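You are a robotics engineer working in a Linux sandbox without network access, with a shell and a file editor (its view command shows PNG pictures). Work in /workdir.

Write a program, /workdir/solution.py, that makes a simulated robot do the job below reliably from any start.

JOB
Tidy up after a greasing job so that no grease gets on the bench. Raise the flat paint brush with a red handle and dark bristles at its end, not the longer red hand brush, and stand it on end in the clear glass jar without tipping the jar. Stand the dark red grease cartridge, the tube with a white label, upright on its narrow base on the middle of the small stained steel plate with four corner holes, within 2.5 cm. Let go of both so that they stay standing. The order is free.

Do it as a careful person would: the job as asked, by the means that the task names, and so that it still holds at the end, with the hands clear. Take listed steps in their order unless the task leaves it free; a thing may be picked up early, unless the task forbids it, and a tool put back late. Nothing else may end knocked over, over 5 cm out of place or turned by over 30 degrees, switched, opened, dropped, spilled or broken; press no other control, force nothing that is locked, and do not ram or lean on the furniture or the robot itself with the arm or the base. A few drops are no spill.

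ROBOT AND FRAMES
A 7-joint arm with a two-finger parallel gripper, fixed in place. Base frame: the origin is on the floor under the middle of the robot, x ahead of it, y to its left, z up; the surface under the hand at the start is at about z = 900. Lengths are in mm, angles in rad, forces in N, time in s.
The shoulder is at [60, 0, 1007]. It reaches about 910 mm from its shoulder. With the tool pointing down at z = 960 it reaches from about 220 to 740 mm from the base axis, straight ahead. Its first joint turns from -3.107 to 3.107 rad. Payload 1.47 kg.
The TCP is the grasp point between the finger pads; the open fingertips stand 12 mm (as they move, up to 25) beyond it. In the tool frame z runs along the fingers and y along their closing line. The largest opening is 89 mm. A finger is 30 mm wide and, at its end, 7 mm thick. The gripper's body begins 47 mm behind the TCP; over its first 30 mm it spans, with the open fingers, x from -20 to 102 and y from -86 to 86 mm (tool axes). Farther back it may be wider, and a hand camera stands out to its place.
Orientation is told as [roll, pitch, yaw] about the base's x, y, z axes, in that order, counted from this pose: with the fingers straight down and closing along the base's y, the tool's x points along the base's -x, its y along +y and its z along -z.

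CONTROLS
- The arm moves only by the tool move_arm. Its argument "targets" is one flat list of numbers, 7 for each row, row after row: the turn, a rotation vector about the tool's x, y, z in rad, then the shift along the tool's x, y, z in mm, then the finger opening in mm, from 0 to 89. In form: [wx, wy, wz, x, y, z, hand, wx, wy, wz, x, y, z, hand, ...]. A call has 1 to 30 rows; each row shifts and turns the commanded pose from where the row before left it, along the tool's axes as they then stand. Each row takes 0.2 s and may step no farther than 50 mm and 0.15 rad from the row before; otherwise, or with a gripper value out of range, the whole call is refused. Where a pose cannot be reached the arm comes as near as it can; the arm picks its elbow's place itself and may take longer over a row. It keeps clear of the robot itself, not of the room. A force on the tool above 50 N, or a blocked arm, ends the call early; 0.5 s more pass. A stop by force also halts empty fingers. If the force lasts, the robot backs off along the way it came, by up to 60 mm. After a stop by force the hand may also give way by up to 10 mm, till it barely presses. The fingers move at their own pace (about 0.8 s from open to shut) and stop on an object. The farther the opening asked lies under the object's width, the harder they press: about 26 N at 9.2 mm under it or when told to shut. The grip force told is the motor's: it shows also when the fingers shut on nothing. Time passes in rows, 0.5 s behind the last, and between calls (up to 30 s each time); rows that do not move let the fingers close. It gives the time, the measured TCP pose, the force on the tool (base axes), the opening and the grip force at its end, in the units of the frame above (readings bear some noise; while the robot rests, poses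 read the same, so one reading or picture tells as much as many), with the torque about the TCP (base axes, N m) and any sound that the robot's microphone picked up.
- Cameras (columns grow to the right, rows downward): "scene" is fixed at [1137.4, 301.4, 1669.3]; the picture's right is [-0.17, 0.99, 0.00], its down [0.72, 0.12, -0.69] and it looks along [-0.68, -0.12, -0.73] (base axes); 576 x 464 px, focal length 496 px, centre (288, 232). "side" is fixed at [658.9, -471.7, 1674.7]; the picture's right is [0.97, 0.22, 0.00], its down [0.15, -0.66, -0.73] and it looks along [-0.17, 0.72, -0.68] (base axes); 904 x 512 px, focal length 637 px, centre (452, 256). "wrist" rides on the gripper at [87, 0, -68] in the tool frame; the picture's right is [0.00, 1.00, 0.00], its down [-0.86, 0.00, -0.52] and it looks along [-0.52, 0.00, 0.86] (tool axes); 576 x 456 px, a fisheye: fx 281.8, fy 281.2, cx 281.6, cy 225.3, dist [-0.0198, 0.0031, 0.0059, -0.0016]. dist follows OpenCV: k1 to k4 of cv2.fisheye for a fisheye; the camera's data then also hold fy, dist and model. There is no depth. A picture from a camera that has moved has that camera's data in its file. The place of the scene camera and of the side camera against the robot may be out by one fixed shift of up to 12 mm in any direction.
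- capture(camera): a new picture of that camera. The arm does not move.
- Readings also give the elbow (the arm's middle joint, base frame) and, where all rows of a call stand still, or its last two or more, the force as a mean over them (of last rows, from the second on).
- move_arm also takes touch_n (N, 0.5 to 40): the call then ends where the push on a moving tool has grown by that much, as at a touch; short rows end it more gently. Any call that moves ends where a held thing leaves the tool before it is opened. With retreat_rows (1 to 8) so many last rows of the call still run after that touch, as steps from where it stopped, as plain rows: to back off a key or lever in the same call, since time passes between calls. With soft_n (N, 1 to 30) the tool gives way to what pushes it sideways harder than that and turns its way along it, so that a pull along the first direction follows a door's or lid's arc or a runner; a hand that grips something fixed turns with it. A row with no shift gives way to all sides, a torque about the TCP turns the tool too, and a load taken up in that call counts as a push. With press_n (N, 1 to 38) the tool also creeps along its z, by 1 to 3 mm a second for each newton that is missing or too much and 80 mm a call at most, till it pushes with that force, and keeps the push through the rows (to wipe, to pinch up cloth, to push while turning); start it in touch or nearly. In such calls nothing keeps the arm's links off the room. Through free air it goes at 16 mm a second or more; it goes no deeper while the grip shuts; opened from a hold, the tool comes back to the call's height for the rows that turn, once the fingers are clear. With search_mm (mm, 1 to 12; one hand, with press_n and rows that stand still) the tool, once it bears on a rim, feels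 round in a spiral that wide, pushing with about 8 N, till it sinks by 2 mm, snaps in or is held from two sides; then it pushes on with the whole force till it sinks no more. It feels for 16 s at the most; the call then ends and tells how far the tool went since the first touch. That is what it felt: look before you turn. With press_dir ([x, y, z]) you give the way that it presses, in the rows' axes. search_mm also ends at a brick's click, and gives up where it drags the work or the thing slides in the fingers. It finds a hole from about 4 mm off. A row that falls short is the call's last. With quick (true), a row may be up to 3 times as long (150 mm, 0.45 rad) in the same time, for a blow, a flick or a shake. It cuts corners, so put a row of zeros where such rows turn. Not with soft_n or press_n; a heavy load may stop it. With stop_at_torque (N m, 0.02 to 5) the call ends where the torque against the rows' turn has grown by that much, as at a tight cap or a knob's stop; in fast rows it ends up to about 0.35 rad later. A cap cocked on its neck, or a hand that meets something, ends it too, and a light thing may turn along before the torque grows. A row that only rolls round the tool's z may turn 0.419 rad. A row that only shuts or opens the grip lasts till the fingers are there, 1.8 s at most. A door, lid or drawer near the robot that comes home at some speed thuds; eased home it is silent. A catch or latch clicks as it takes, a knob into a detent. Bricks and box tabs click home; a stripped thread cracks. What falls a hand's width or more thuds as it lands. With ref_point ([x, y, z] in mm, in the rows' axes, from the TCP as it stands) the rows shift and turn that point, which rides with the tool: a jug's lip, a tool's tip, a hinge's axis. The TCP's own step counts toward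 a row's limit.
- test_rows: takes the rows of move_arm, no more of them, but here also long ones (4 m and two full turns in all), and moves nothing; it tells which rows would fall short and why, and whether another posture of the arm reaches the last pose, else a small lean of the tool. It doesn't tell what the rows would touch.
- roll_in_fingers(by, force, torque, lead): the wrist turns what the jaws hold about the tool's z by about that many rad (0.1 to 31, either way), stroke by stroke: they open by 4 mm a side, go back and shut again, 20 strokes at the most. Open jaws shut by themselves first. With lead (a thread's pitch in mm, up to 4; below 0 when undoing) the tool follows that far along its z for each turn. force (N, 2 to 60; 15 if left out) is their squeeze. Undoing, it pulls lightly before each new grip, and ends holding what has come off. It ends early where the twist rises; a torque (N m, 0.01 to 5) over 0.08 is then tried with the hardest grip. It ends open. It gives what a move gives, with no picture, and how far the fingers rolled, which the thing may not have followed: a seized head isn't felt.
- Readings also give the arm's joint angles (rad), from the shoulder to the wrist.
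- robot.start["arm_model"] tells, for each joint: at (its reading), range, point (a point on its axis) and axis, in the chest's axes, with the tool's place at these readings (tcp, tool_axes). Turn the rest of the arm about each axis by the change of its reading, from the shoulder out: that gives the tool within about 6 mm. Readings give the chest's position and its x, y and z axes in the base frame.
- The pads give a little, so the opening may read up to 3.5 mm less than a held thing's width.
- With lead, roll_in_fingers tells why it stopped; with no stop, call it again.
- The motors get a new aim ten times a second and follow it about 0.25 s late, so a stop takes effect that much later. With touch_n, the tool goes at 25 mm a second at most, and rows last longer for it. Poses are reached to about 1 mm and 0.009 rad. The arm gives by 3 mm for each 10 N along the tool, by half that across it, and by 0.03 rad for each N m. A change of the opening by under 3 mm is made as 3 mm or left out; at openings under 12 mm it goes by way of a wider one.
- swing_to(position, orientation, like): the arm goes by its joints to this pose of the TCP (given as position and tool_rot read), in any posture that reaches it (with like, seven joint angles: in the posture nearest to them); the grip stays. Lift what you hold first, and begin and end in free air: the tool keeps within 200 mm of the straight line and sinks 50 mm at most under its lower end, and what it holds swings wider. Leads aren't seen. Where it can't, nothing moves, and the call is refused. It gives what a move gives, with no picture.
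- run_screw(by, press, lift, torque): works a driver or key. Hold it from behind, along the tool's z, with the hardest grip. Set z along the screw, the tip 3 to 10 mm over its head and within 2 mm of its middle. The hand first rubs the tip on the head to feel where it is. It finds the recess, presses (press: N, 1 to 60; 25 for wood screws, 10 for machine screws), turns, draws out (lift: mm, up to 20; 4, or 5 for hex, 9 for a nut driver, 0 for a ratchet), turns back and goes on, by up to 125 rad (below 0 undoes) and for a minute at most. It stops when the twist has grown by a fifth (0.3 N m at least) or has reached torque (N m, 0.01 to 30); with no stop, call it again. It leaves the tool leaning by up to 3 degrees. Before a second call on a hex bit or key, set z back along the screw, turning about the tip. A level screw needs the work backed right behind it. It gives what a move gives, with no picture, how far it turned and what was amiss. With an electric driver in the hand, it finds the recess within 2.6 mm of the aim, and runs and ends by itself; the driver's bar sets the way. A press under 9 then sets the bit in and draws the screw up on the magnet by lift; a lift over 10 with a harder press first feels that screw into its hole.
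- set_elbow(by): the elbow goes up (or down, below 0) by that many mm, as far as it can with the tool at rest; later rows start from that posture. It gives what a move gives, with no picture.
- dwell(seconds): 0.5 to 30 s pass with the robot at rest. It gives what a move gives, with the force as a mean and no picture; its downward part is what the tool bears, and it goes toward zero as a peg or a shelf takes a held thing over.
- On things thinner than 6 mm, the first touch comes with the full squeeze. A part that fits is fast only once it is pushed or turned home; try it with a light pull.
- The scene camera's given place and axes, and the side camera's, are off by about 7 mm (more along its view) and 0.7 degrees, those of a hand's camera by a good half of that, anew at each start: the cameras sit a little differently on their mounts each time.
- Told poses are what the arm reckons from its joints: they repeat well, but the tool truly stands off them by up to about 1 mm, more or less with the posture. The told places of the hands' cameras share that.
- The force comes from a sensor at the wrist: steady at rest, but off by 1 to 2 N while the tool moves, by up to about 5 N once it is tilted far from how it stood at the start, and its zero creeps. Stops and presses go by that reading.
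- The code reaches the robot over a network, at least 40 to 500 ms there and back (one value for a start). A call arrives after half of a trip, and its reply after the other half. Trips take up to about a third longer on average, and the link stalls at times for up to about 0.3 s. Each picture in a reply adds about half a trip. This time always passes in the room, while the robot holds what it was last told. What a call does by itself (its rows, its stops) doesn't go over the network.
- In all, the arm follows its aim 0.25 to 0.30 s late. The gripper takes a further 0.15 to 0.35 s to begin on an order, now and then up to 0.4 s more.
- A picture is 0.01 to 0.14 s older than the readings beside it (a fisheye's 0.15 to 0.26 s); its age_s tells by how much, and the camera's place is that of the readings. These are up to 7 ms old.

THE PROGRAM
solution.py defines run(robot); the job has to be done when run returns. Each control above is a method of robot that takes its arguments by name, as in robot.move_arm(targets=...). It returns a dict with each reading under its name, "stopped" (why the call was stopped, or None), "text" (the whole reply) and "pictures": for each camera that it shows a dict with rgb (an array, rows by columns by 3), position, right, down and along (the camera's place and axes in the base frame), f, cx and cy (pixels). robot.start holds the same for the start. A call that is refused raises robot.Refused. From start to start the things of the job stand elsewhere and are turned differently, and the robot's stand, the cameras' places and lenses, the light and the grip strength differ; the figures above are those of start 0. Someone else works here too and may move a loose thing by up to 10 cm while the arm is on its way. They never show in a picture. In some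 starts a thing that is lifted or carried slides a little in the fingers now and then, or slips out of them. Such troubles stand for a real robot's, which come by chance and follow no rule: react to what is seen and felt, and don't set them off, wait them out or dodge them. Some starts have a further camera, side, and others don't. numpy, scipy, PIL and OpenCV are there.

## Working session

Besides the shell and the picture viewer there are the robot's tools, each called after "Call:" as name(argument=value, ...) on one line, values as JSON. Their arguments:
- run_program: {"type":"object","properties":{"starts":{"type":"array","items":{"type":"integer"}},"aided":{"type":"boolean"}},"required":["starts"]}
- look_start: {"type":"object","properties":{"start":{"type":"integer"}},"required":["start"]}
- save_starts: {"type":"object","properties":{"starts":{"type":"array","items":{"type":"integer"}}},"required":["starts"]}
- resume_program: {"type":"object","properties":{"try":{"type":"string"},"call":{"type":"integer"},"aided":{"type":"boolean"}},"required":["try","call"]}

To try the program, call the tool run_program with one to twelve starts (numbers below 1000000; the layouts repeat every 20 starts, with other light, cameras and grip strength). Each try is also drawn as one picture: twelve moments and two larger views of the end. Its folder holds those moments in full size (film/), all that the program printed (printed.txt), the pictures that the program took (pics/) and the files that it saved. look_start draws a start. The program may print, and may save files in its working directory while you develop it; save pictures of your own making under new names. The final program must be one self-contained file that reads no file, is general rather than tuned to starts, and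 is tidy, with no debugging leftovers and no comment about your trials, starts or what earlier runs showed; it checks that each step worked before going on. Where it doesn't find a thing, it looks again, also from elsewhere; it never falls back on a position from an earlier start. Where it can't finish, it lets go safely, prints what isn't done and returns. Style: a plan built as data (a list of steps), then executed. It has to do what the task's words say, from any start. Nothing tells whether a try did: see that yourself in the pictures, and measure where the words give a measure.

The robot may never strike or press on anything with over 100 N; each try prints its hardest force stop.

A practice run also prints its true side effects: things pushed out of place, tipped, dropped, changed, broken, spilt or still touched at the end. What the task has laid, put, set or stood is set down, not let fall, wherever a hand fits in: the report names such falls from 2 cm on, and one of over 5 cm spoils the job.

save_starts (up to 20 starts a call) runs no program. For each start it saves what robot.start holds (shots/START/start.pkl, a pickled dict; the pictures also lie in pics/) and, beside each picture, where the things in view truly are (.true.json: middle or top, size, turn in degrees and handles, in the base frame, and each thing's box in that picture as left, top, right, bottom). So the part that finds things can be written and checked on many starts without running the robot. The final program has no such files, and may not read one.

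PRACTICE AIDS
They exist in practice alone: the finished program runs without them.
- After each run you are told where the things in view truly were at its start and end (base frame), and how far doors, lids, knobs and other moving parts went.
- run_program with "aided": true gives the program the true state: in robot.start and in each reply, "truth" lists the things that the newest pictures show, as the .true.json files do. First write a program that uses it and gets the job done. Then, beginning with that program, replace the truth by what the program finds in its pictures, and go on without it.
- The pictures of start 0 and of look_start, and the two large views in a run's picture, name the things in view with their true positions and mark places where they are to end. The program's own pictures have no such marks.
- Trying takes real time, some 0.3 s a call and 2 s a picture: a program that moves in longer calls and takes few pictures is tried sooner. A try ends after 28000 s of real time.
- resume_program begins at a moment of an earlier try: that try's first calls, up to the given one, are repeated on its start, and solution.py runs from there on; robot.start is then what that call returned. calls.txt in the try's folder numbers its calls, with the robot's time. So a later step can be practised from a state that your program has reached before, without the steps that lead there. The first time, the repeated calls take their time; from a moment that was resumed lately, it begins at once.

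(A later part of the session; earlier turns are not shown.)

Call:
run_program(starts=[88,69,70,72,73,74,75])

```text
start 88: the program ran to its end; ended at 167 s after 77 calls; force stops 0; side effects: none; picture: runs/017_start88/film.png
truly, at the start (base frame, mm): paint brush middle [622.0, 167.0, 908.0], turned -28.0 degrees; brush jar middle [471.0, 304.0, 945.0], turned -90.0 degrees; grease cartridge middle [180.0, 763.0, 995.0], turned 81.0 degrees; steel plate middle [283.0, 487.0, 902.0], turned 36.0 degrees
truly, at the end (base frame, mm): paint brush middle [466.0, 328.0, 1014.0], turned 103.0 degrees; brush jar middle [470.0, 309.0, 945.0], turned -91.0 degrees; grease cartridge middle [281.0, 487.0, 1000.0], turned 64.0 degrees; steel plate middle [283.0, 487.0, 902.0], turned 36.0 degrees; test key middle [735.0, 297.0, 930.0], slid to -0.0 (shut 0.0, open 2.0); hand brush middle [543.0, 486.0, 939.0], turned -45.0 degrees
truly, parts that move: servo horn turns from -70 (shut) to 70 (open) degrees: 22 at the start, 22 to 22 on the way, 22 at the end; sweep key slides from 0 (shut) to 2 (open) mm: -0 at the start, -0 to -0 on the way, -0 at the end; servo dial turns from 0 (shut) to 120 (open) degrees: 0 at the start, 0 to 0 on the way, 0 at the end; servo tester switch slides from 0 (shut) to 10 (open) mm: 0 at the start, 0 to 0 on the way, 0 at the end; output key slides from 0 (shut) to 2 (open) mm: -0 at the start, -0 to -0 on the way, -0 at the end; supply switch slides from 0 (shut) to 10 (open) mm: -0 at the start, -0 to -0 on the way, -0 at the end; voltage dial turns from 0 (shut) to 120 (open) degrees: 0 at the start, 0 to 0 on the way, 0 at the end; test key slides from 0 (shut) to 2 (open) mm: -0 at the start, -0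 to -0 on the way, -0 at the end
the cartridge is at [179. 764. 995.] (match 0.83)
the plate is at [281. 487. 905.] (match 0.75)
   L0.67 0,0,0.00   G 37.5 0.2   G 36.3 23.0
   L0.75 -18,0,-0.02   L0.74 -19,0,-0.02   beside None
   L0.75 -18,0,-0.01   L0.74 -18,0,-0.02   foot True 6.2 F -1.9 -1.8
the cartridge stands 4 mm from the middle of the plate (0.88 0.76)
the jar is at [470. 305. 945.] (match 0.99)
the brush is at [620. 168. 908.] (match 0.81)
   L0.67 0,0,0.00   L0.69 3,-2,-0.05   beside 0.93
   L0.69 3,-1,-0.05   L0.67 3,-2,-0.07   L0.70 3,-2,-0.06   foot True 4.7 F -1.7 0.1
   in jar 0.93 19
the brush stands in the jar
the cartridge stands 4 mm from the middle of the plate (0.88 0.76)
   in jar 0.94 18
the brush stands in the jar
both stand as they should

start 69: the program ran to its end; ended at 155 s after 68 calls; force stops 0; side effects: none; picture: runs/017_start69/film.png
truly, at the start (base frame, mm): paint brush middle [732.0, 75.0, 908.0], turned -37.0 degrees; brush jar middle [559.0, 260.0, 945.0], turned 41.0 degrees; grease cartridge middle [130.0, 560.0, 995.0], turned 80.0 degrees; steel plate middle [293.0, 439.0, 902.0], turned -41.0 degrees
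truly, at the end (base frame, mm): paint brush middle [560.0, 286.0, 1014.0], turned -86.0 degrees; brush jar middle [561.0, 263.0, 945.0], turned 45.0 degrees; grease cartridge middle [294.0, 441.0, 1000.0], turned 56.0 degrees; steel plate middle [293.0, 439.0, 902.0], turned -41.0 degrees; test key middle [735.0, 226.0, 930.0], slid to -0.0 (shut 0.0, open 2.0); hand brush middle [543.0, 416.0, 939.0], turned -45.0 degrees; fuse tester middle [757.0, 248.0, 916.0], turned -45.0 degrees; spare fuse middle [803.0, 159.0, 918.0], turned -45.0 degrees; spare fuse middle [834.0, 128.0, 918.0], turned -45.0 degrees; screwdriver middle [687.0, 336.0, 910.0], turned -100.0 degrees; spare fuse middle [866.0, 96.0, 918.0], turned -45.0 degrees
truly, parts that move: servo horn turns from -70 (shut) to 70 (open) degrees: 22 at the start, 22 to 22 on the way, 22 at the end; sweep key slides from 0 (shut) to 2 (open) mm: -0 at the start, -0 to -0 on the way, -0 at the end; servo dial turns from 0 (shut) to 120 (open) degrees: 0 at the start, 0 to 0 on the way, 0 at the end; servo tester switch slides from 0 (shut) to 10 (open) mm: 0 at the start, 0 to 0 on the way, 0 at the end; output key slides from 0 (shut) to 2 (open) mm: -0 at the start, -0 to -0 on the way, -0 at the end; voltage dial turns from 0 (shut) to 120 (open) degrees: 0 at the start, 0 to 0 on the way, 0 at the end; test key slides from 0 (shut) to 2 (open) mm: -0 at the start, -0 to -0 on the way, -0 at the end; flux remover bottle trigger turns from 0 (shut) to 20 (open) degrees: -0 at the start, -0 to -0 on the way, -0 at the end
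the cartridge is at [135. 564. 995.] (match 0.86)
the plate is at [296. 444. 905.] (match 0.73)
   L0.69 0,0,0.00   L0.69 -1,0,-0.01   beside 0.95
   L0.72 -1,0,-0.00   G 37.4 0.5   G 36.6 25.7
   L0.70 -10,0,0.00   foot True 4.7 F -1.9 2.6
the cartridge stands 7 mm from the middle of the plate (0.84 0.65)
the jar is at [562. 262. 945.] (match 0.99)
the brush is at [734.  74. 908.] (match 0.83)
   L0.60 0,0,0.00   L0.67 0,-2,-0.04   beside 0.97
   L0.65 -1,-1,0.02   L0.67 -1,-1,0.03   L0.68 -1,-2,0.01   foot True 9.5 F -1.8 -0.9
   in jar 0.85 16
the brush stands in the jar
the cartridge stands 5 mm from the middle of the plate (0.87 0.66)
   in jar 0.85 14
the brush stands in the jar
both stand as they should

start 70: the program ran to its end; ended at 201 s after 78 calls; force stops 0; side effects: none; picture: runs/017_start70/film.png
truly, at the start (base frame, mm): paint brush middle [666.0, 47.0, 908.0], turned -113.0 degrees; brush jar middle [529.0, 307.0, 945.0], turned 42.0 degrees; grease cartridge middle [191.0, 569.0, 995.0], turned -11.0 degrees; steel plate middle [343.0, 394.0, 902.0], turned 118.0 degrees
truly, at the end (base frame, mm): paint brush middle [524.0, 335.0, 1014.0], turned -80.0 degrees; brush jar middle [528.0, 312.0, 945.0], turned 40.0 degrees; grease cartridge middle [344.0, 396.0, 1000.0], turned -33.0 degrees; steel plate middle [343.0, 394.0, 902.0], turned 118.0 degrees; hand brush middle [543.0, 416.0, 939.0], turned -45.0 degrees; test key middle [735.0, 226.0, 930.0], slid to -0.0 (shut 0.0, open 2.0); fuse tester middle [757.0, 248.0, 916.0], turned -45.0 degrees; spare fuse middle [803.0, 159.0, 918.0], turned -45.0 degrees; screwdriver middle [687.0, 336.0, 910.0], turned -100.0 degrees; spare fuse middle [834.0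, 128.0, 918.0], turned -45.0 degrees
truly, parts that move: servo horn turns from -70 (shut) to 70 (open) degrees: 22 at the start, 22 to 22 on the way, 22 at the end; sweep key slides from 0 (shut) to 2 (open) mm: -0 at the start, -0 to -0 on the way, -0 at the end; servo dial turns from 0 (shut) to 120 (open) degrees: 0 at the start, 0 to 0 on the way, 0 at the end; servo tester switch slides from 0 (shut) to 10 (open) mm: 0 at the start, 0 to 0 on the way, 0 at the end; output key slides from 0 (shut) to 2 (open) mm: -0 at the start, -0 to -0 on the way, -0 at the end; supply switch slides from 0 (shut) to 10 (open) mm: -0 at the start, -0 to -0 on the way, -0 at the end; voltage dial turns from 0 (shut) to 120 (open) degrees: 0 at the start, 0 to 0 on the way, 0 at the end; test key slides from 0 (shut) to 2 (open) mm: -0 at the start, -0 to -0 on the way, -0 at the end
the cartridge is at [191. 571. 995.] (match 0.81)
the plate is at [345. 397. 905.] (match 0.72)
   L0.68 0,0,0.00   L0.68 -1,0,-0.01   beside 0.93
   L0.72 -0,0,0.00   L0.72 -1,0,0.00   foot True 3.9 F -1.9 -2.2
the cartridge stands 3 mm from the middle of the plate (0.89 0.63)
the jar is at [529. 311. 945.] (match 0.91)
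the brush is at [668.  50. 908.] (match 0.79)
the brush is not between the fingers
   L0.67 0,0,0.00   L0.70 1,-0,-0.00   beside 0.9
   L0.69 2,-1,-0.04   L0.70 1,-1,-0.04   L0.70 1,-0,-0.04   foot True 7.5 F -0.4 0.6
   in jar 0.84 17
the brush stands in the jar
the cartridge stands 3 mm from the middle of the plate (0.88 0.61)
   in jar 0.85 17
the brush stands in the jar
both stand as they should

start 72: the program ran to its end; ended at 165 s after 68 calls; force stops 0; side effects: none; picture: runs/017_start72/film.png
truly, at the start (base frame, mm): paint brush middle [652.0, 29.0, 908.0], turned -39.0 degrees; brush jar middle [660.0, 200.0, 945.0], turned -114.0 degrees; grease cartridge middle [346.0, 439.0, 995.0], turned 59.0 degrees; steel plate middle [447.0, 306.0, 902.0], turned -129.0 degrees; hand brush middle [614.0, 416.0, 939.0], turned -45.0 degrees; drive gear middle [392.0, 675.0, 907.0], turned -45.0 degrees
truly, at the end (base frame, mm): paint brush middle [666.0, 222.0, 1014.0], turned -97.0 degrees; brush jar middle [660.0, 200.0, 945.0], turned -114.0 degrees; grease cartridge middle [450.0, 304.0, 1000.0], turned 40.0 degrees; steel plate middle [447.0, 306.0, 902.0], turned -129.0 degrees; test key middle [805.0, 226.0, 930.0], slid to -0.0 (shut 0.0, open 2.0); spare fuse middle [873.0, 159.0, 918.0], turned -45.0 degrees; fuse tester middle [827.0, 248.0, 916.0], turned -45.0 degrees; spare fuse middle [905.0, 128.0, 918.0], turned -45.0 degrees; hand brush middle [614.0, 416.0, 939.0], turned -45.0 degrees
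truly, parts that move: servo horn turns from -70 (shut) to 70 (open) degrees: 22 at the start, 22 to 22 on the way, 22 at the end; sweep key slides from 0 (shut) to 2 (open) mm: -0 at the start, -0 to -0 on the way, -0 at the end; servo dial turns from 0 (shut) to 120 (open) degrees: 0 at the start, 0 to 0 on the way, 0 at the end; servo tester switch slides from 0 (shut) to 10 (open) mm: 0 at the start, 0 to 0 on the way, 0 at the end; test key slides from 0 (shut) to 2 (open) mm: -0 at the start, -0 to -0 on the way, -0 at the end; flux remover bottle trigger turns from 0 (shut) to 20 (open) degrees: -0 at the start, -0 to -0 on the way, -0 at the end
the cartridge is at [348. 440. 995.] (match 0.84)
the plate is at [452. 307. 905.] (match 0.82)
   L0.67 0,0,0.00   L0.69 -1,0,-0.01   beside 0.89
   L0.72 -0,0,0.00   L0.72 -0,0,0.00   foot True 4.7 F -1.7 -2.1
the cartridge stands 3 mm from the middle of the plate (0.89 0.57)
the jar is at [662. 199. 945.] (match 0.97)
the brush is at [653.  29. 908.] (match 0.78)
   L0.64 0,0,0.00   L0.65 -1,-0,0.12   beside 0.75
   L0.65 -2,1,0.20   L0.62 -2,1,0.20   L0.61 -3,2,0.21   foot True 11.4 F -0.5 1.3
   in jar 0.89 11
the brush stands in the jar
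the cartridge stands 2 mm from the middle of the plate (0.89 0.56)
   in jar 0.89 10
the brush stands in the jar
both stand as they should

start 73: the program ran to its end; ended at 159 s after 68 calls; force stops 0; side effects: none; picture: runs/017_start73/film.png
truly, at the start (base frame, mm): paint brush middle [574.0, 101.0, 908.0], turned 111.0 degrees; brush jar middle [498.0, 323.0, 945.0], turned 140.0 degrees; grease cartridge middle [223.0, 434.0, 995.0], turned -71.0 degrees; steel plate middle [338.0, 328.0, 902.0], turned -43.0 degrees
truly, at the end (base frame, mm): paint brush middle [495.0, 348.0, 1014.0], turned -77.0 degrees; brush jar middle [498.0, 325.0, 945.0], turned 138.0 degrees; grease cartridge middle [337.0, 327.0, 1000.0], turned -91.0 degrees; steel plate middle [338.0, 328.0, 902.0], turned -43.0 degrees; test key middle [699.0, 261.0, 930.0], slid to -0.0 (shut 0.0, open 2.0); hand brush middle [508.0, 451.0, 939.0], turned -45.0 degrees; fuse tester middle [721.0, 283.0, 916.0], turned -45.0 degrees; spare fuse middle [767.0, 195.0, 918.0], turned -45.0 degrees; spare fuse middle [799.0, 163.0, 918.0], turned -45.0 degrees; screwdriver middle [651.0, 372.0, 910.0], turned -100.0 degrees; spare fuse middle [831.0, 131.0, 918.0], turned -45.0 degrees; flux remover bottle trigger middle [869.0, 325.0, 1080.0], turned to -0.0 degrees (shut 0.0, open 20.0)
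truly, parts that move: servo horn turns from -70 (shut) to 70 (open) degrees: 22 at the start, 22 to 22 on the way, 22 at the end; sweep key slides from 0 (shut) to 2 (open) mm: -0 at the start, -0 to -0 on the way, -0 at the end; test key slides from 0 (shut) to 2 (open) mm: -0 at the start, -0 to -0 on the way, -0 at the end; flux remover bottle trigger turns from 0 (shut) to 20 (open) degrees: -0 at the start, -0 to -0 on the way, -0 at the end
the cartridge is at [224. 434. 995.] (match 0.81)
the plate is at [340. 329. 905.] (match 0.77)
   L0.72 0,0,0.00   L0.72 -1,0,-0.01   beside 1.0
   L0.75 -1,0,0.01   L0.75 -1,0,0.01   foot True 4.4 F -1.9 -1.7
the cartridge stands 2 mm from the middle of the plate (0.87 0.66)
the jar is at [500. 324. 945.] (match 1.00)
the brush is at [576.  99. 908.] (match 0.77)
   L0.68 0,0,0.00   L0.70 0,-1,0.01   beside 0.81
   L0.70 2,-2,-0.04   L0.70 2,-1,-0.04   L0.70 2,-1,-0.04   foot True 7.1 F -0.5 0.4
   in jar 0.86 13
the brush stands in the jar
the cartridge stands 5 mm from the middle of the plate (0.90 0.65)
   in jar 0.86 14
the brush stands in the jar
both stand as they should

start 74: the program ran to its end; ended at 149 s after 69 calls; force stops 0; side effects: none; picture: runs/017_start74/film.png
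truly, at the start (base frame, mm): paint brush middle [682.0, 70.0, 908.0], turned -101.0 degrees; brush jar middle [482.0, 209.0, 945.0], turned 108.0 degrees; grease cartridge middle [86.0, 572.0, 995.0], turned -97.0 degrees; steel plate middle [382.0, 378.0, 902.0], turned 106.0 degrees
truly, at the end (base frame, mm): paint brush middle [482.0, 234.0, 1014.0], turned -88.0 degrees; brush jar middle [482.0, 210.0, 945.0], turned 107.0 degrees; grease cartridge middle [380.0, 375.0, 1000.0], turned -135.0 degrees; steel plate middle [382.0, 378.0, 902.0], turned 106.0 degrees; test key middle [735.0, 226.0, 930.0], slid to -0.0 (shut 0.0, open 2.0)
truly, parts that move: servo horn turns from -70 (shut) to 70 (open) degrees: 22 at the start, 22 to 22 on the way, 22 at the end; sweep key slides from 0 (shut) to 2 (open) mm: -0 at the start, -0 to -0 on the way, -0 at the end; servo tester switch slides from 0 (shut) to 10 (open) mm: 0 at the start, 0 to 0 on the way, 0 at the end; servo dial turns from 0 (shut) to 120 (open) degrees: 0 at the start, 0 to 0 on the way, 0 at the end; output key slides from 0 (shut) to 2 (open) mm: -0 at the start, -0 to -0 on the way, -0 at the end; supply switch slides from 0 (shut) to 10 (open) mm: -0 at the start, -0 to -0 on the way, -0 at the end; voltage dial turns from 0 (shut) to 120 (open) degrees: 0 at the start, 0 to 0 on the way, 0 at the end; test key slides from 0 (shut) to 2 (open) mm: -0 at the start, -0 to -0 on the way, -0 at the end
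the cartridge is at [ 84. 574. 995.] (match 0.85)
the plate is at [381. 380. 905.] (match 0.73)
   L0.66 0,0,0.00   L0.67 -1,0,-0.01   beside 0.88
   L0.71 -1,0,0.00   L0.70 -1,0,0.00   foot True 4.0 F -2.0 -1.8
the cartridge stands 2 mm from the middle of the plate (0.87 0.61)
the jar is at [482. 209. 945.] (match 0.99)
the brush is at [684.  75. 908.] (match 0.80)
   L0.67 0,0,0.00   L0.69 1,-1,0.00   beside 0.76
   L0.66 1,-1,-0.02   L0.64 1,-1,-0.02   L0.69 1,-1,-0.02   foot True 7.0 F -0.7 0.5
   in jar 0.88 17
the brush stands in the jar
the cartridge stands 2 mm from the middle of the plate (0.88 0.62)
   in jar 0.89 15
the brush stands in the jar
both stand as they should

start 75: the program ran to its end; ended at 149 s after 69 calls; force stops 0; side effects: none; picture: runs/017_start75/film.png
truly, at the start (base frame, mm): paint brush middle [697.0, 41.0, 908.0], turned -33.0 degrees; brush jar middle [468.0, 116.0, 945.0], turned -52.0 degrees; grease cartridge middle [104.0, 465.0, 995.0], turned -6.0 degrees; steel plate middle [313.0, 299.0, 902.0], turned -125.0 degrees
truly, at the end (base frame, mm): paint brush middle [472.0, 145.0, 1014.0], turned -98.0 degrees; brush jar middle [469.0, 121.0, 945.0], turned -56.0 degrees; grease cartridge middle [314.0, 300.0, 1000.0], turned -42.0 degrees; steel plate middle [313.0, 299.0, 902.0], turned -125.0 degrees
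truly, parts that move: servo horn turns from -70 (shut) to 70 (open) degrees: 22 at the start, 22 to 22 on the way, 22 at the end; sweep key slides from 0 (shut) to 2 (open) mm: -0 at the start, -0 to -0 on the way, -0 at the end; servo tester switch slides from 0 (shut) to 10 (open) mm: 0 at the start, 0 to 0 on the way, 0 at the end; servo dial turns from 0 (shut) to 120 (open) degrees: 0 at the start, 0 to 0 on the way, 0 at the end; test key slides from 0 (shut) to 2 (open) mm: -0 at the start, -0 to -0 on the way, -0 at the end; flux remover bottle trigger turns from 0 (shut) to 20 (open) degrees: -0 at the start, -0 to -0 on the way, -0 at the end
the cartridge is at [102. 467. 995.] (match 0.80)
the plate is at [315. 302. 905.] (match 0.78)
   L0.66 0,0,0.00   L0.69 -1,-0,-0.00   beside 0.87
   L0.71 -1,-0,0.00   L0.71 -1,-0,-0.00   foot True 4.1 F -1.4 -1.5
the cartridge stands 3 mm from the middle of the plate (0.87 0.65)
the jar is at [469. 121. 945.] (match 0.93)
the brush is at [698.  45. 908.] (match 0.80)
   L0.66 0,0,0.00   L0.63 -0,-0,-0.01   beside 0.56
   L0.66 5,-2,-0.05   L0.69 5,-1,-0.03   L0.69 5,-2,-0.05   foot True 5.3 F -0.7 -0.1
   in jar 0.88 17
the brush stands in the jar
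the cartridge stands 2 mm from the middle of the plate (0.88 0.57)
   in jar 0.88 17
the brush stands in the jar
both stand as they should
```

```bash
cd /workdir && cmp clean.py solution.py; wc -l clean.py && sed -n 1,380p clean.py
```

```text
1053 clean.py
"""Stand the grease cartridge on the steel plate and the paint brush, bristles down, in the glass jar.

Things are found by fitting simple colour models to the pictures: roughly in the fixed cameras, then closely in the
wrist camera. PLAN, at the end of the file, lists the steps. A step that does not work raises Setback; the hand then
lets go safely and the goal is begun anew from what the cameras show. Lengths are in mm and angles in rad.
"""
from collections import namedtuple
from dataclasses import dataclass
from itertools import product

import cv2
import numpy as np
from scipy.spatial.transform import Rotation


class Setback(Exception):
    """A step did not work."""


class Missing(Setback):
    """A thing is nowhere to be seen."""


# ---------------------------------------------------------------- geometry

UP = np.array([0.0, 0.0, 1.0])
FLAT = np.array([1.0, 1.0, 0.0])
SHOULDER = np.array([60.0, 0.0, 1007.0])
BENCH = 900.0


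def unit(v):
    return v / np.maximum(np.linalg.norm(v, axis=-1, keepdims=True), 1e-9)


def dot(a, b):
    return np.sum(a * b, axis=-1, keepdims=True)


def ramp(x, low, high):
    return np.clip((x - low) / (high - low), 0, 1)


def wrap(angle):
    return (angle + np.pi) % (2 * np.pi) - np.pi


def toward(angle):
    return np.stack([np.cos(angle), np.sin(angle), np.zeros_like(angle)], -1)


def bearing(v):
    return np.arctan2(v[..., 1], v[..., 0])


def azimuth(point):
    return bearing(point - SHOULDER)


def at_height(point, z):
    return point * FLAT + z * UP


def apart(a, b):
    return np.linalg.norm((a - b) * FLAT, axis=-1)


# ---------------------------------------------------------------- pictures

RED, DARK, PLAIN, WOOD, LIGHT, RUST, GREEN = range(7)


class View:
    """A picture as colour layers, measured against the bench, that can be read at points of the room."""

    def __init__(self, picture, blind=()):
        """blind: convex clouds of points that hide whatever lies behind them."""
        self.picture = picture
        self.eye = np.array(picture["position"], float)
        self.axes = np.array([picture["right"], picture["down"], picture["along"]], float)
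        rgb = cv2.GaussianBlur(np.asarray(picture["rgb"], np.float32), (0, 0), 0.7)
        hidden = np.zeros(rgb.shape[:2], np.uint8)
        if picture.get("model") == "fisheye":
            rows, columns = np.indices(hidden.shape)
            hidden[np.hypot(columns - picture["cx"], rows - picture["cy"]) > 1.08 * picture["f"]] = 1
        for cloud in blind:
            cv2.fillConvexPoly(hidden, cv2.convexHull(self.pixels(cloud).astype(np.int32)), 1)
        rgb[hidden > 0] = np.nan

        wood = self.sample(rgb, bench_grid(20.0)[:, None])[:, 0]
        wood = wood[(wood.min(1) > 70) & (wood[:, 0] > 0.97 * wood[:, 2])]
        wood = np.median(wood, 0) if len(wood) > 30 else np.array([185, 175, 165], np.float32)
        r, g, b = np.moveaxis(np.log((rgb + 10) / (wood + 10)), 2, 0)
        light, rust = (r + g + b) / 3, r - (g + b) / 2
        red = ramp(rust, 0.06, 0.28) * ramp(g - b, 0.35, 0.2)
        self.layers = {
            RED: red,
            DARK: ramp(light, -0.4, -1.0) * (1 - red),
            PLAIN: ramp(light, -1.2, -0.7) * (1 - red),
            WOOD: ramp(abs(light), 0.55, 0.35) * ramp(abs(r - b), 0.16, 0.08),
            LIGHT: light,
            RUST: rust,
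            GREEN: cv2.sepFilter2D(g - 0.75 * r - 0.25 * b, -1, np.full(5, 0.2), np.full(5, 0.2)),
        }

    def pixels(self, points):
        pic = self.picture
        x, y, z = np.moveaxis((points - self.eye) @ self.axes.T, -1, 0)
        if pic.get("model") == "fisheye":
            off = np.hypot(x, y) + 1e-9
            angle = np.arctan2(off, z)
            scale = angle * np.polyval([*pic["dist"][::-1], 1], np.minimum(angle, 1.4) ** 2) / off
        else:
            scale = 1 / np.maximum(z, 1)
        return np.stack([pic["cx"] + pic["f"] * scale * x, pic["cy"] + pic.get("fy", pic["f"]) * scale * y], -1)

    def sample(self, image, points):
        where = self.pixels(points).astype(np.float32)
        return cv2.remap(np.asarray(image, np.float32), where, None, cv2.INTER_LINEAR, borderValue=(np.nan,) * 3)

    def read(self, layer, points):
        """The layer's values at an (n, k, 3) array of points; nan where they are out of sight."""
        return self.sample(self.layers[layer], points)

    def astride(self, layer, points, normals, slack):
        """The layer's values just inside and just outside an outline."""
        pixel = np.linalg.norm(points - self.eye, axis=-1, keepdims=True) / self.picture["f"]
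        step = np.maximum(slack, 1.4 * pixel) * normals
        return self.read(layer, points - step), self.read(layer, points + step)


def bench_grid(pitch, near=None, radius=900.0):
    """Points at bench height: round one place, or all that the arm can reach."""
    line = np.arange(-radius, radius + 1, pitch)
    x, y = (a.ravel() for a in np.meshgrid(line, line))
    keep = np.hypot(x, y) <= radius
    if near is None:
        near, keep = SHOULDER, keep & (np.hypot(x, y) > 280) & (x > -200)
    return at_height(near, BENCH) + np.column_stack([x, y, 0 * x])[keep]


def average(cues, unseen=0.3):
    return np.where(np.isnan(cues), unseen, cues).mean(1)


# ---------------------------------------------------------------- what the things look like
# A likeness function rates n poses at once, from 0 to 1, and lets edges be off by `slack`. A pose is a centre and a
# frame whose columns are the thing's length, width and thickness.

OUTLINE, BAND, PATCH = range(3)


def rod_likeness(*parts):
    """For a rod with oval sections. Each part is a colour and rows of marks: the place along the rod, half width,
    half thickness, the way that the mark faces in the picture (degrees from the rod's length), and its kind."""
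    def part_likeness(view, centre, frame, slack, colour, marks):
        place, wide, thick, facing, kind = np.array(marks, float).T[:, :, None]
        length, width, depth = (frame[:, None, :, i] for i in range(3))
        core = centre[:, None] + place * length
        ray = unit(core - view.eye)
        side = unit(np.cross(length, ray))
        normal = np.cos(np.radians(facing)) * np.cross(ray, side) + np.sin(np.radians(facing)) * side
        a, b = wide * dot(normal, width), thick * dot(normal, depth)
        skin = (wide * a * width + thick * b * depth) / (np.hypot(a, b) + 1e-9)
        skin = np.where((kind != OUTLINE) & (dot(skin, ray) > 0), -skin, skin)
        inner, outer = view.astride(colour, core + skin, normal, slack)
        return 0.03 + 0.97 * average(np.where(kind.T == PATCH, inner, inner * (1 - 0.8 * outer)))

    def likeness(view, centre, frame, slack):
        return np.prod([part_likeness(view, centre, frame, slack, *part) for part in parts], 0) ** (1 / len(parts))

    return likeness


def flanks(*sections):
    return [(*section, facing, OUTLINE) for section in sections for facing in (-90, 90)]


def across(section, facing, kind):
    return [(*section, facing + off, kind) for off in (-14, 0, 14)]


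HANDLE = (RED, flanks((-96, 13, 7), (-88, 14.2, 7), (-78, 14.7, 7), (-60, 13, 7), (-45, 10.5, 7), (-33, 9.5, 7),
                      (-20, 11, 7), (-10, 16, 7), (0, 20, 7), (11, 23, 7))
          + [(-97 - 13 * np.cos(a), 13 * abs(np.sin(a)), 4, 180 + np.degrees(a), OUTLINE) for a in (-.8, -.3, .3, .8)]
          + across((17, 10, 8), 0, BAND))
FERRULE = (PLAIN, across((17, 10, 8), 180, BAND) + across((36, 20, 8), 0, PATCH) + across((54, 10, 8), 0, BAND))
BRISTLES = (DARK, flanks((64, 25, 7), (80, 25, 6), (96, 25, 5)) + across((54, 10, 8), 180, BAND)
            + across((80, 20, 6), 0, PATCH) + across((108, 10, 3), 0, OUTLINE))
brush_likeness = rod_likeness(HANDLE, FERRULE, BRISTLES)
handle_likeness = rod_likeness(HANDLE)

TUBE = 18.3, 18.3
cartridge_likeness = rod_likeness(
    (RED, flanks(*[(place, *TUBE) for place in (-88, -70, -50, -32, -16)])
     + across((-95, *TUBE), 180, OUTLINE) + across((-9, *TUBE), 0, BAND)),
    (PLAIN, across((14, *TUBE), 0, PATCH) + across((28, *TUBE), 0, PATCH) + across((42, *TUBE), 0, PATCH)),
    (RED, flanks(*[(place, *TUBE) for place in (65, 77, 89)])
     + across((95, *TUBE), 0, OUTLINE) + across((58, *TUBE), 180, BAND)),
)

JAR_RADIUS, JAR_HEIGHT, JAR_FLOOR = 42.0, 90.0, 7.0


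def jar_likeness(view, centre, frame, slack):
    """Glass dims the wood a little all along its outline, and tints it green."""
    foot = at_height(centre, BENCH)[:, None]
    sight = (view.eye - foot) * FLAT
    ring = np.broadcast_to(toward(np.arange(32) * np.pi / 16), (len(centre), 32, 3))
    ring_height = np.where(dot(ring, sight) > JAR_RADIUS, 0.0, JAR_HEIGHT)
    graze = np.arccos(np.minimum(JAR_RADIUS / (np.linalg.norm(sight, axis=-1) + 1e-9), 1)) * np.repeat([-1, 1], 4)
    walls = toward(bearing(sight) + graze)
    wall_height = np.where(graze != 0, np.tile([15.0, 35.0, 55.0, 75.0], 2), JAR_HEIGHT)[..., None]
    normal = np.concatenate([ring, walls], 1)
    points = foot + JAR_RADIUS * normal + np.concatenate([ring_height, wall_height], 1) * UP
    inner, outer = view.astride(LIGHT, points, normal, slack)
    on_wood = view.read(WOOD, points + (slack + 4) * normal)
    dimmed = ramp(outer - inner, 0.015, 0.08) * ramp(outer - inner, 0.9, 0.6)
    within = points - 14 * normal
    clear = ramp(view.read(LIGHT, within), -0.75, -0.55) * ramp(abs(view.read(RUST, within) + 0.04), 0.14, 0.09)
    tinted = ramp(view.read(GREEN, within) - view.read(GREEN, points + 10 * normal), 0.0, 0.012)
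    return (average(on_wood * dimmed + 0.3 * (1 - on_wood))
            * np.sqrt(average(clear) * average(on_wood * tinted + 0.4 * (1 - on_wood))))


PLATE_TOP = 5.0
PLATE_RIM = np.array([(x, side * 48.5, 0, side) for side in (-1, 1) for x in (-55, -33, -11, 11, 33, 55)]
                     + [(side * 73.5, y, side, 0) for side in (-1, 1) for y in (-33, -11, 11, 33)])
PLATE_HOLES = np.array(list(product((-59.5, 59.5), (-35.5, 35.5))))
PLATE_FACE = np.array([*product((-60, -42, 42, 60), (-18, 18)), *product((-38, 0, 38), (-38, 38))], float)
CROSS = np.array([(1, 0), (-1, 0), (0, 1), (0, -1)])


def plate_likeness(view, centre, frame, slack):
    """An evenly grey oblong with a hole in each corner and a brown stain in the middle."""
    def lay(flat):
        return np.einsum("nij,kj->nki", frame[:, :, :2], flat)

    def darkest_round_holes(radius):
        return np.min([view.read(LIGHT, top + lay(PLATE_HOLES + radius * way)) for way in CROSS], 0)

    def usual(values):
        return np.take_along_axis(np.sort(values), np.isfinite(values).sum(1, keepdims=True) // 2, 1)

    top = centre[:, None]
    inner, outer = view.astride(LIGHT, top + lay(PLATE_RIM[:, :2]), lay(PLATE_RIM[:, 2:]), max(slack, 2.5))
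    rim = average(ramp(abs(outer - inner), 0.01, 0.08))
    holes = average(ramp(darkest_round_holes(9.0) - darkest_round_holes(0.7 * slack), 0.02, 0.2))
    light, rust = (view.read(layer, top + lay(PLATE_FACE)) for layer in (LIGHT, RUST))
    even = average(ramp(abs(light - usual(light)), 0.25, 0.1) * ramp(abs(rust - usual(rust)), 0.08, 0.04)
                   * ramp(light, -1.3, -1.0) * ramp(rust, 0.15, 0.08), unseen=0.8)
    stain = average(ramp(view.read(RUST, top + lay(PLATE_FACE / 6)) - usual(rust), 0.02, 0.1), unseen=0.7)
    return even * np.sqrt((0.1 + 0.9 * holes) * (0.1 + 0.9 * stain)) * (0.6 + 0.4 * rim)


# ---------------------------------------------------------------- finding things

# How a thing is taken: its likeness from close by, the place along it that is gripped, the finger opening before
# and its width there, and the place along it of the end that it is to stand on.
Hold = namedtuple("Hold", "likeness place opening width foot")
# How a thing rests on the bench: its likeness and the score that counts as seen, its centre's height, whether its
# length is upright, the turns to try, a telltale that narrows a wide search (a layer that is higher, by so much, at
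# one place along it than at another), and how it is taken.
Shape = namedtuple("Shape", "likeness sure height upright turns telltale hold")
Fix = namedtuple("Fix", "score centre frame shape")

ALL_ROUND = np.arange(40) * np.pi / 20
LYING_BRUSH = Shape(brush_likeness, 0.62, 8.5, False, ALL_ROUND, (RED, 0.4, 0, 35),
                    Hold(handle_likeness, -34, 44, 25, 110.5))
LYING_CARTRIDGE = Shape(cartridge_likeness, 0.62, 20.0, False, ALL_ROUND, (RED, 0.4, -40, 25),
                        Hold(cartridge_likeness, 35, 60, 37, -95))
STANDING_CARTRIDGE = Shape(cartridge_likeness, 0.56, 95.0, True, [0.0], (RED, 0.3, 90, 10),
                           Hold(cartridge_likeness, 60, 89, 37, -95))
PLATE = Shape(plate_likeness, 0.55, PLATE_TOP, False, ALL_ROUND[:20], (RUST, 0.06, 0, 45), None)
JAR = Shape(jar_likeness, 0.55, JAR_HEIGHT / 2, True, [0.0], None, None)

FAINT = 0.4              # the score that is enough for a thing seen just where it is expected
SHAPES = {"brush": [LYING_BRUSH], "cartridge": [STANDING_CARTRIDGE, LYING_CARTRIDGE], "plate": [PLATE], "jar": [JAR]}


def refine(view, likeness, pose_of, guess, spread, slack=4.0):
    """Cross-entropy search for the parameters whose pose fits the picture best. Gives the score and them."""
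    chance = np.random.default_rng(0)
    guess, spread = np.array(guess, float), np.array(spread, float)
    for narrowing in (1, 1, 0.7, 0.7, 0.5, 0.5, 0.3, 0.3, 0.2, 0.2, 0.2):
        tries = guess + spread * chance.standard_normal((50 * len(guess), len(guess)))
        best = tries[np.argsort(-likeness(view, *pose_of(tries), slack * narrowing))[:6 * len(guess)]]
        guess, spread = best.mean(0), 0.8 * best.std(0) + 0.3 * spread
    return float(likeness(view, *pose_of(guess[None]), 2.0)[0]), guess


def resting(shape, places):
    """The poses of a shape on the bench, for rows of x, y and turn."""
    along = toward(places[:, 2])
    columns = [along, np.cross(UP, along), np.broadcast_to(UP, along.shape)]
    frame = np.stack(columns[2:] + columns[:2] if shape.upright else columns, -1)
    return at_height(places, BENCH + shape.height), frame


def settle(view, shape, place, likeness):
    """The best fit of a shape close to a given x, y and turn."""
    score, place = refine(view, likeness, lambda places: resting(shape, places), place, (4, 4, 0.06))
    centre, frame = resting(shape, place[None])
    return Fix(score, centre[0], frame[0], shape)


def search(view, shapes, near=None, radius=900.0):
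    """Separate fits of the shapes on the bench, best first."""
    def rate(shape, places):
        centre, frame = resting(shape, places)
        rating, likely = np.zeros(len(places)), np.ones(len(places), bool)
        if shape.telltale and radius > 130:
            layer, least, *marks = shape.telltale
            high, low = view.read(layer, np.stack([centre + mark * frame[:, :, 0] for mark in marks], 1)).T
            likely = high - np.nan_to_num(low) > least
        if likely.any():
            rating[likely] = shape.likeness(view, centre[likely], frame[likely], 6.0)
        return rating

    fixes = []
    grid = bench_grid(7.0, near, radius)
    if near is None:
        grid = grid[np.isfinite(view.read(LIGHT, (grid + 40 * UP)[:, None])[:, 0])]
    for shape in shapes:
        places = np.concatenate([at_height(grid, angle) for angle in shape.turns])
        rating = np.concatenate([rate(shape, part) for part in np.array_split(places, len(places) // 10000 + 1)])
        for _ in range(4):
            if rating.max() > 0.15:
                place = places[rating.argmax()]
                rating[apart(places, place) < 30] = 0
                fixes.append(settle(view, shape, place, shape.likeness))
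    return sorted(fixes, key=lambda fix: -fix.score)


def spot(view, name, near, radius):
    """Where the named thing is surely seen, or None."""
    return next((fix for fix in search(view, SHAPES[name], near, radius) if fix.score >= fix.shape.sure), None)


def still_there(view, fix):
    """Whether a thing, which may be partly hidden, is where it was seen before."""
    hold = fix.shape.hold
    turn = 0.0 if fix.shape.upright else bearing(fix.frame[:, 0])
    now = settle(view, fix.shape, at_height(fix.centre, turn), hold.likeness if hold else fix.shape.likeness)
    marks = [each.centre + (hold.place if hold else 0) * each.frame[:, 0] for each in (fix, now)]
    return now.score > FAINT and apart(*marks) < 10 and fix.frame[:, 0] @ now.frame[:, 0] > np.cos(0.2)


def alike(a, b):
    """Whether two fixes show a thing resting in the same place."""
    return a.shape is b.shape and apart(a.centre, b.centre) < 15


def fit_brush_in_jar(view, jar):
    """How well a brush with its bristles on the jar's floor fits the picture, and how far its tip is off centre."""
    def pose_of(rows):
        """Rows: the tip's x and y, the lean as a rotation vector's x and y, and the turn about the length."""
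        turn = Rotation.from_rotvec(rows[:, 2:5] * FLAT) * Rotation.from_rotvec(rows[:, 4:] * UP)
        frame = turn.as_matrix() @ np.array([[0, 0, 1], [0, 1, 0], [-1, 0, 0]])
        tip = at_height(jar + rows[:, :3], BENCH + JAR_FLOOR)
        return tip - LYING_BRUSH.hold.foot * frame[:, :, 0], frame

    offsets, leans = np.arange(-24, 25, 12), np.arange(-0.6, 0.61, 0.075)
    rows = np.array(list(product(offsets, offsets, leans, leans, np.arange(4) * np.pi / 4)))
    rows = rows[np.hypot(rows[:, 2], rows[:, 3]) < 0.65]
    rating = brush_likeness(view, *pose_of(rows), 6.0)
    score, row = max((refine(view, brush_likeness, pose_of, rows[i], (5, 5, 0.04, 0.04, 0.3))
                      for i in np.argsort(-rating)[:4]), key=lambda fit: fit[0])
    return score, np.hypot(*row[:2])


def rod_cloud(centre, frame, hold):
    """Points that enclose a thing that can be taken."""
    ring = (hold.width / 2 + 4) * np.roll(toward(np.arange(12) * np.pi / 6), 1, -1)
    return centre + np.concatenate([ring + (place, 0, 0) for place in np.linspace(-1, 1, 9) * hold.foot]) @ frame.T


# ---------------------------------------------------------------- the arm
# An attitude is (heading, roll, pitch): the camera's side of the hand faces the heading, and the fingers lean from
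# straight down toward that side by the pitch, and sideways by the roll.
```

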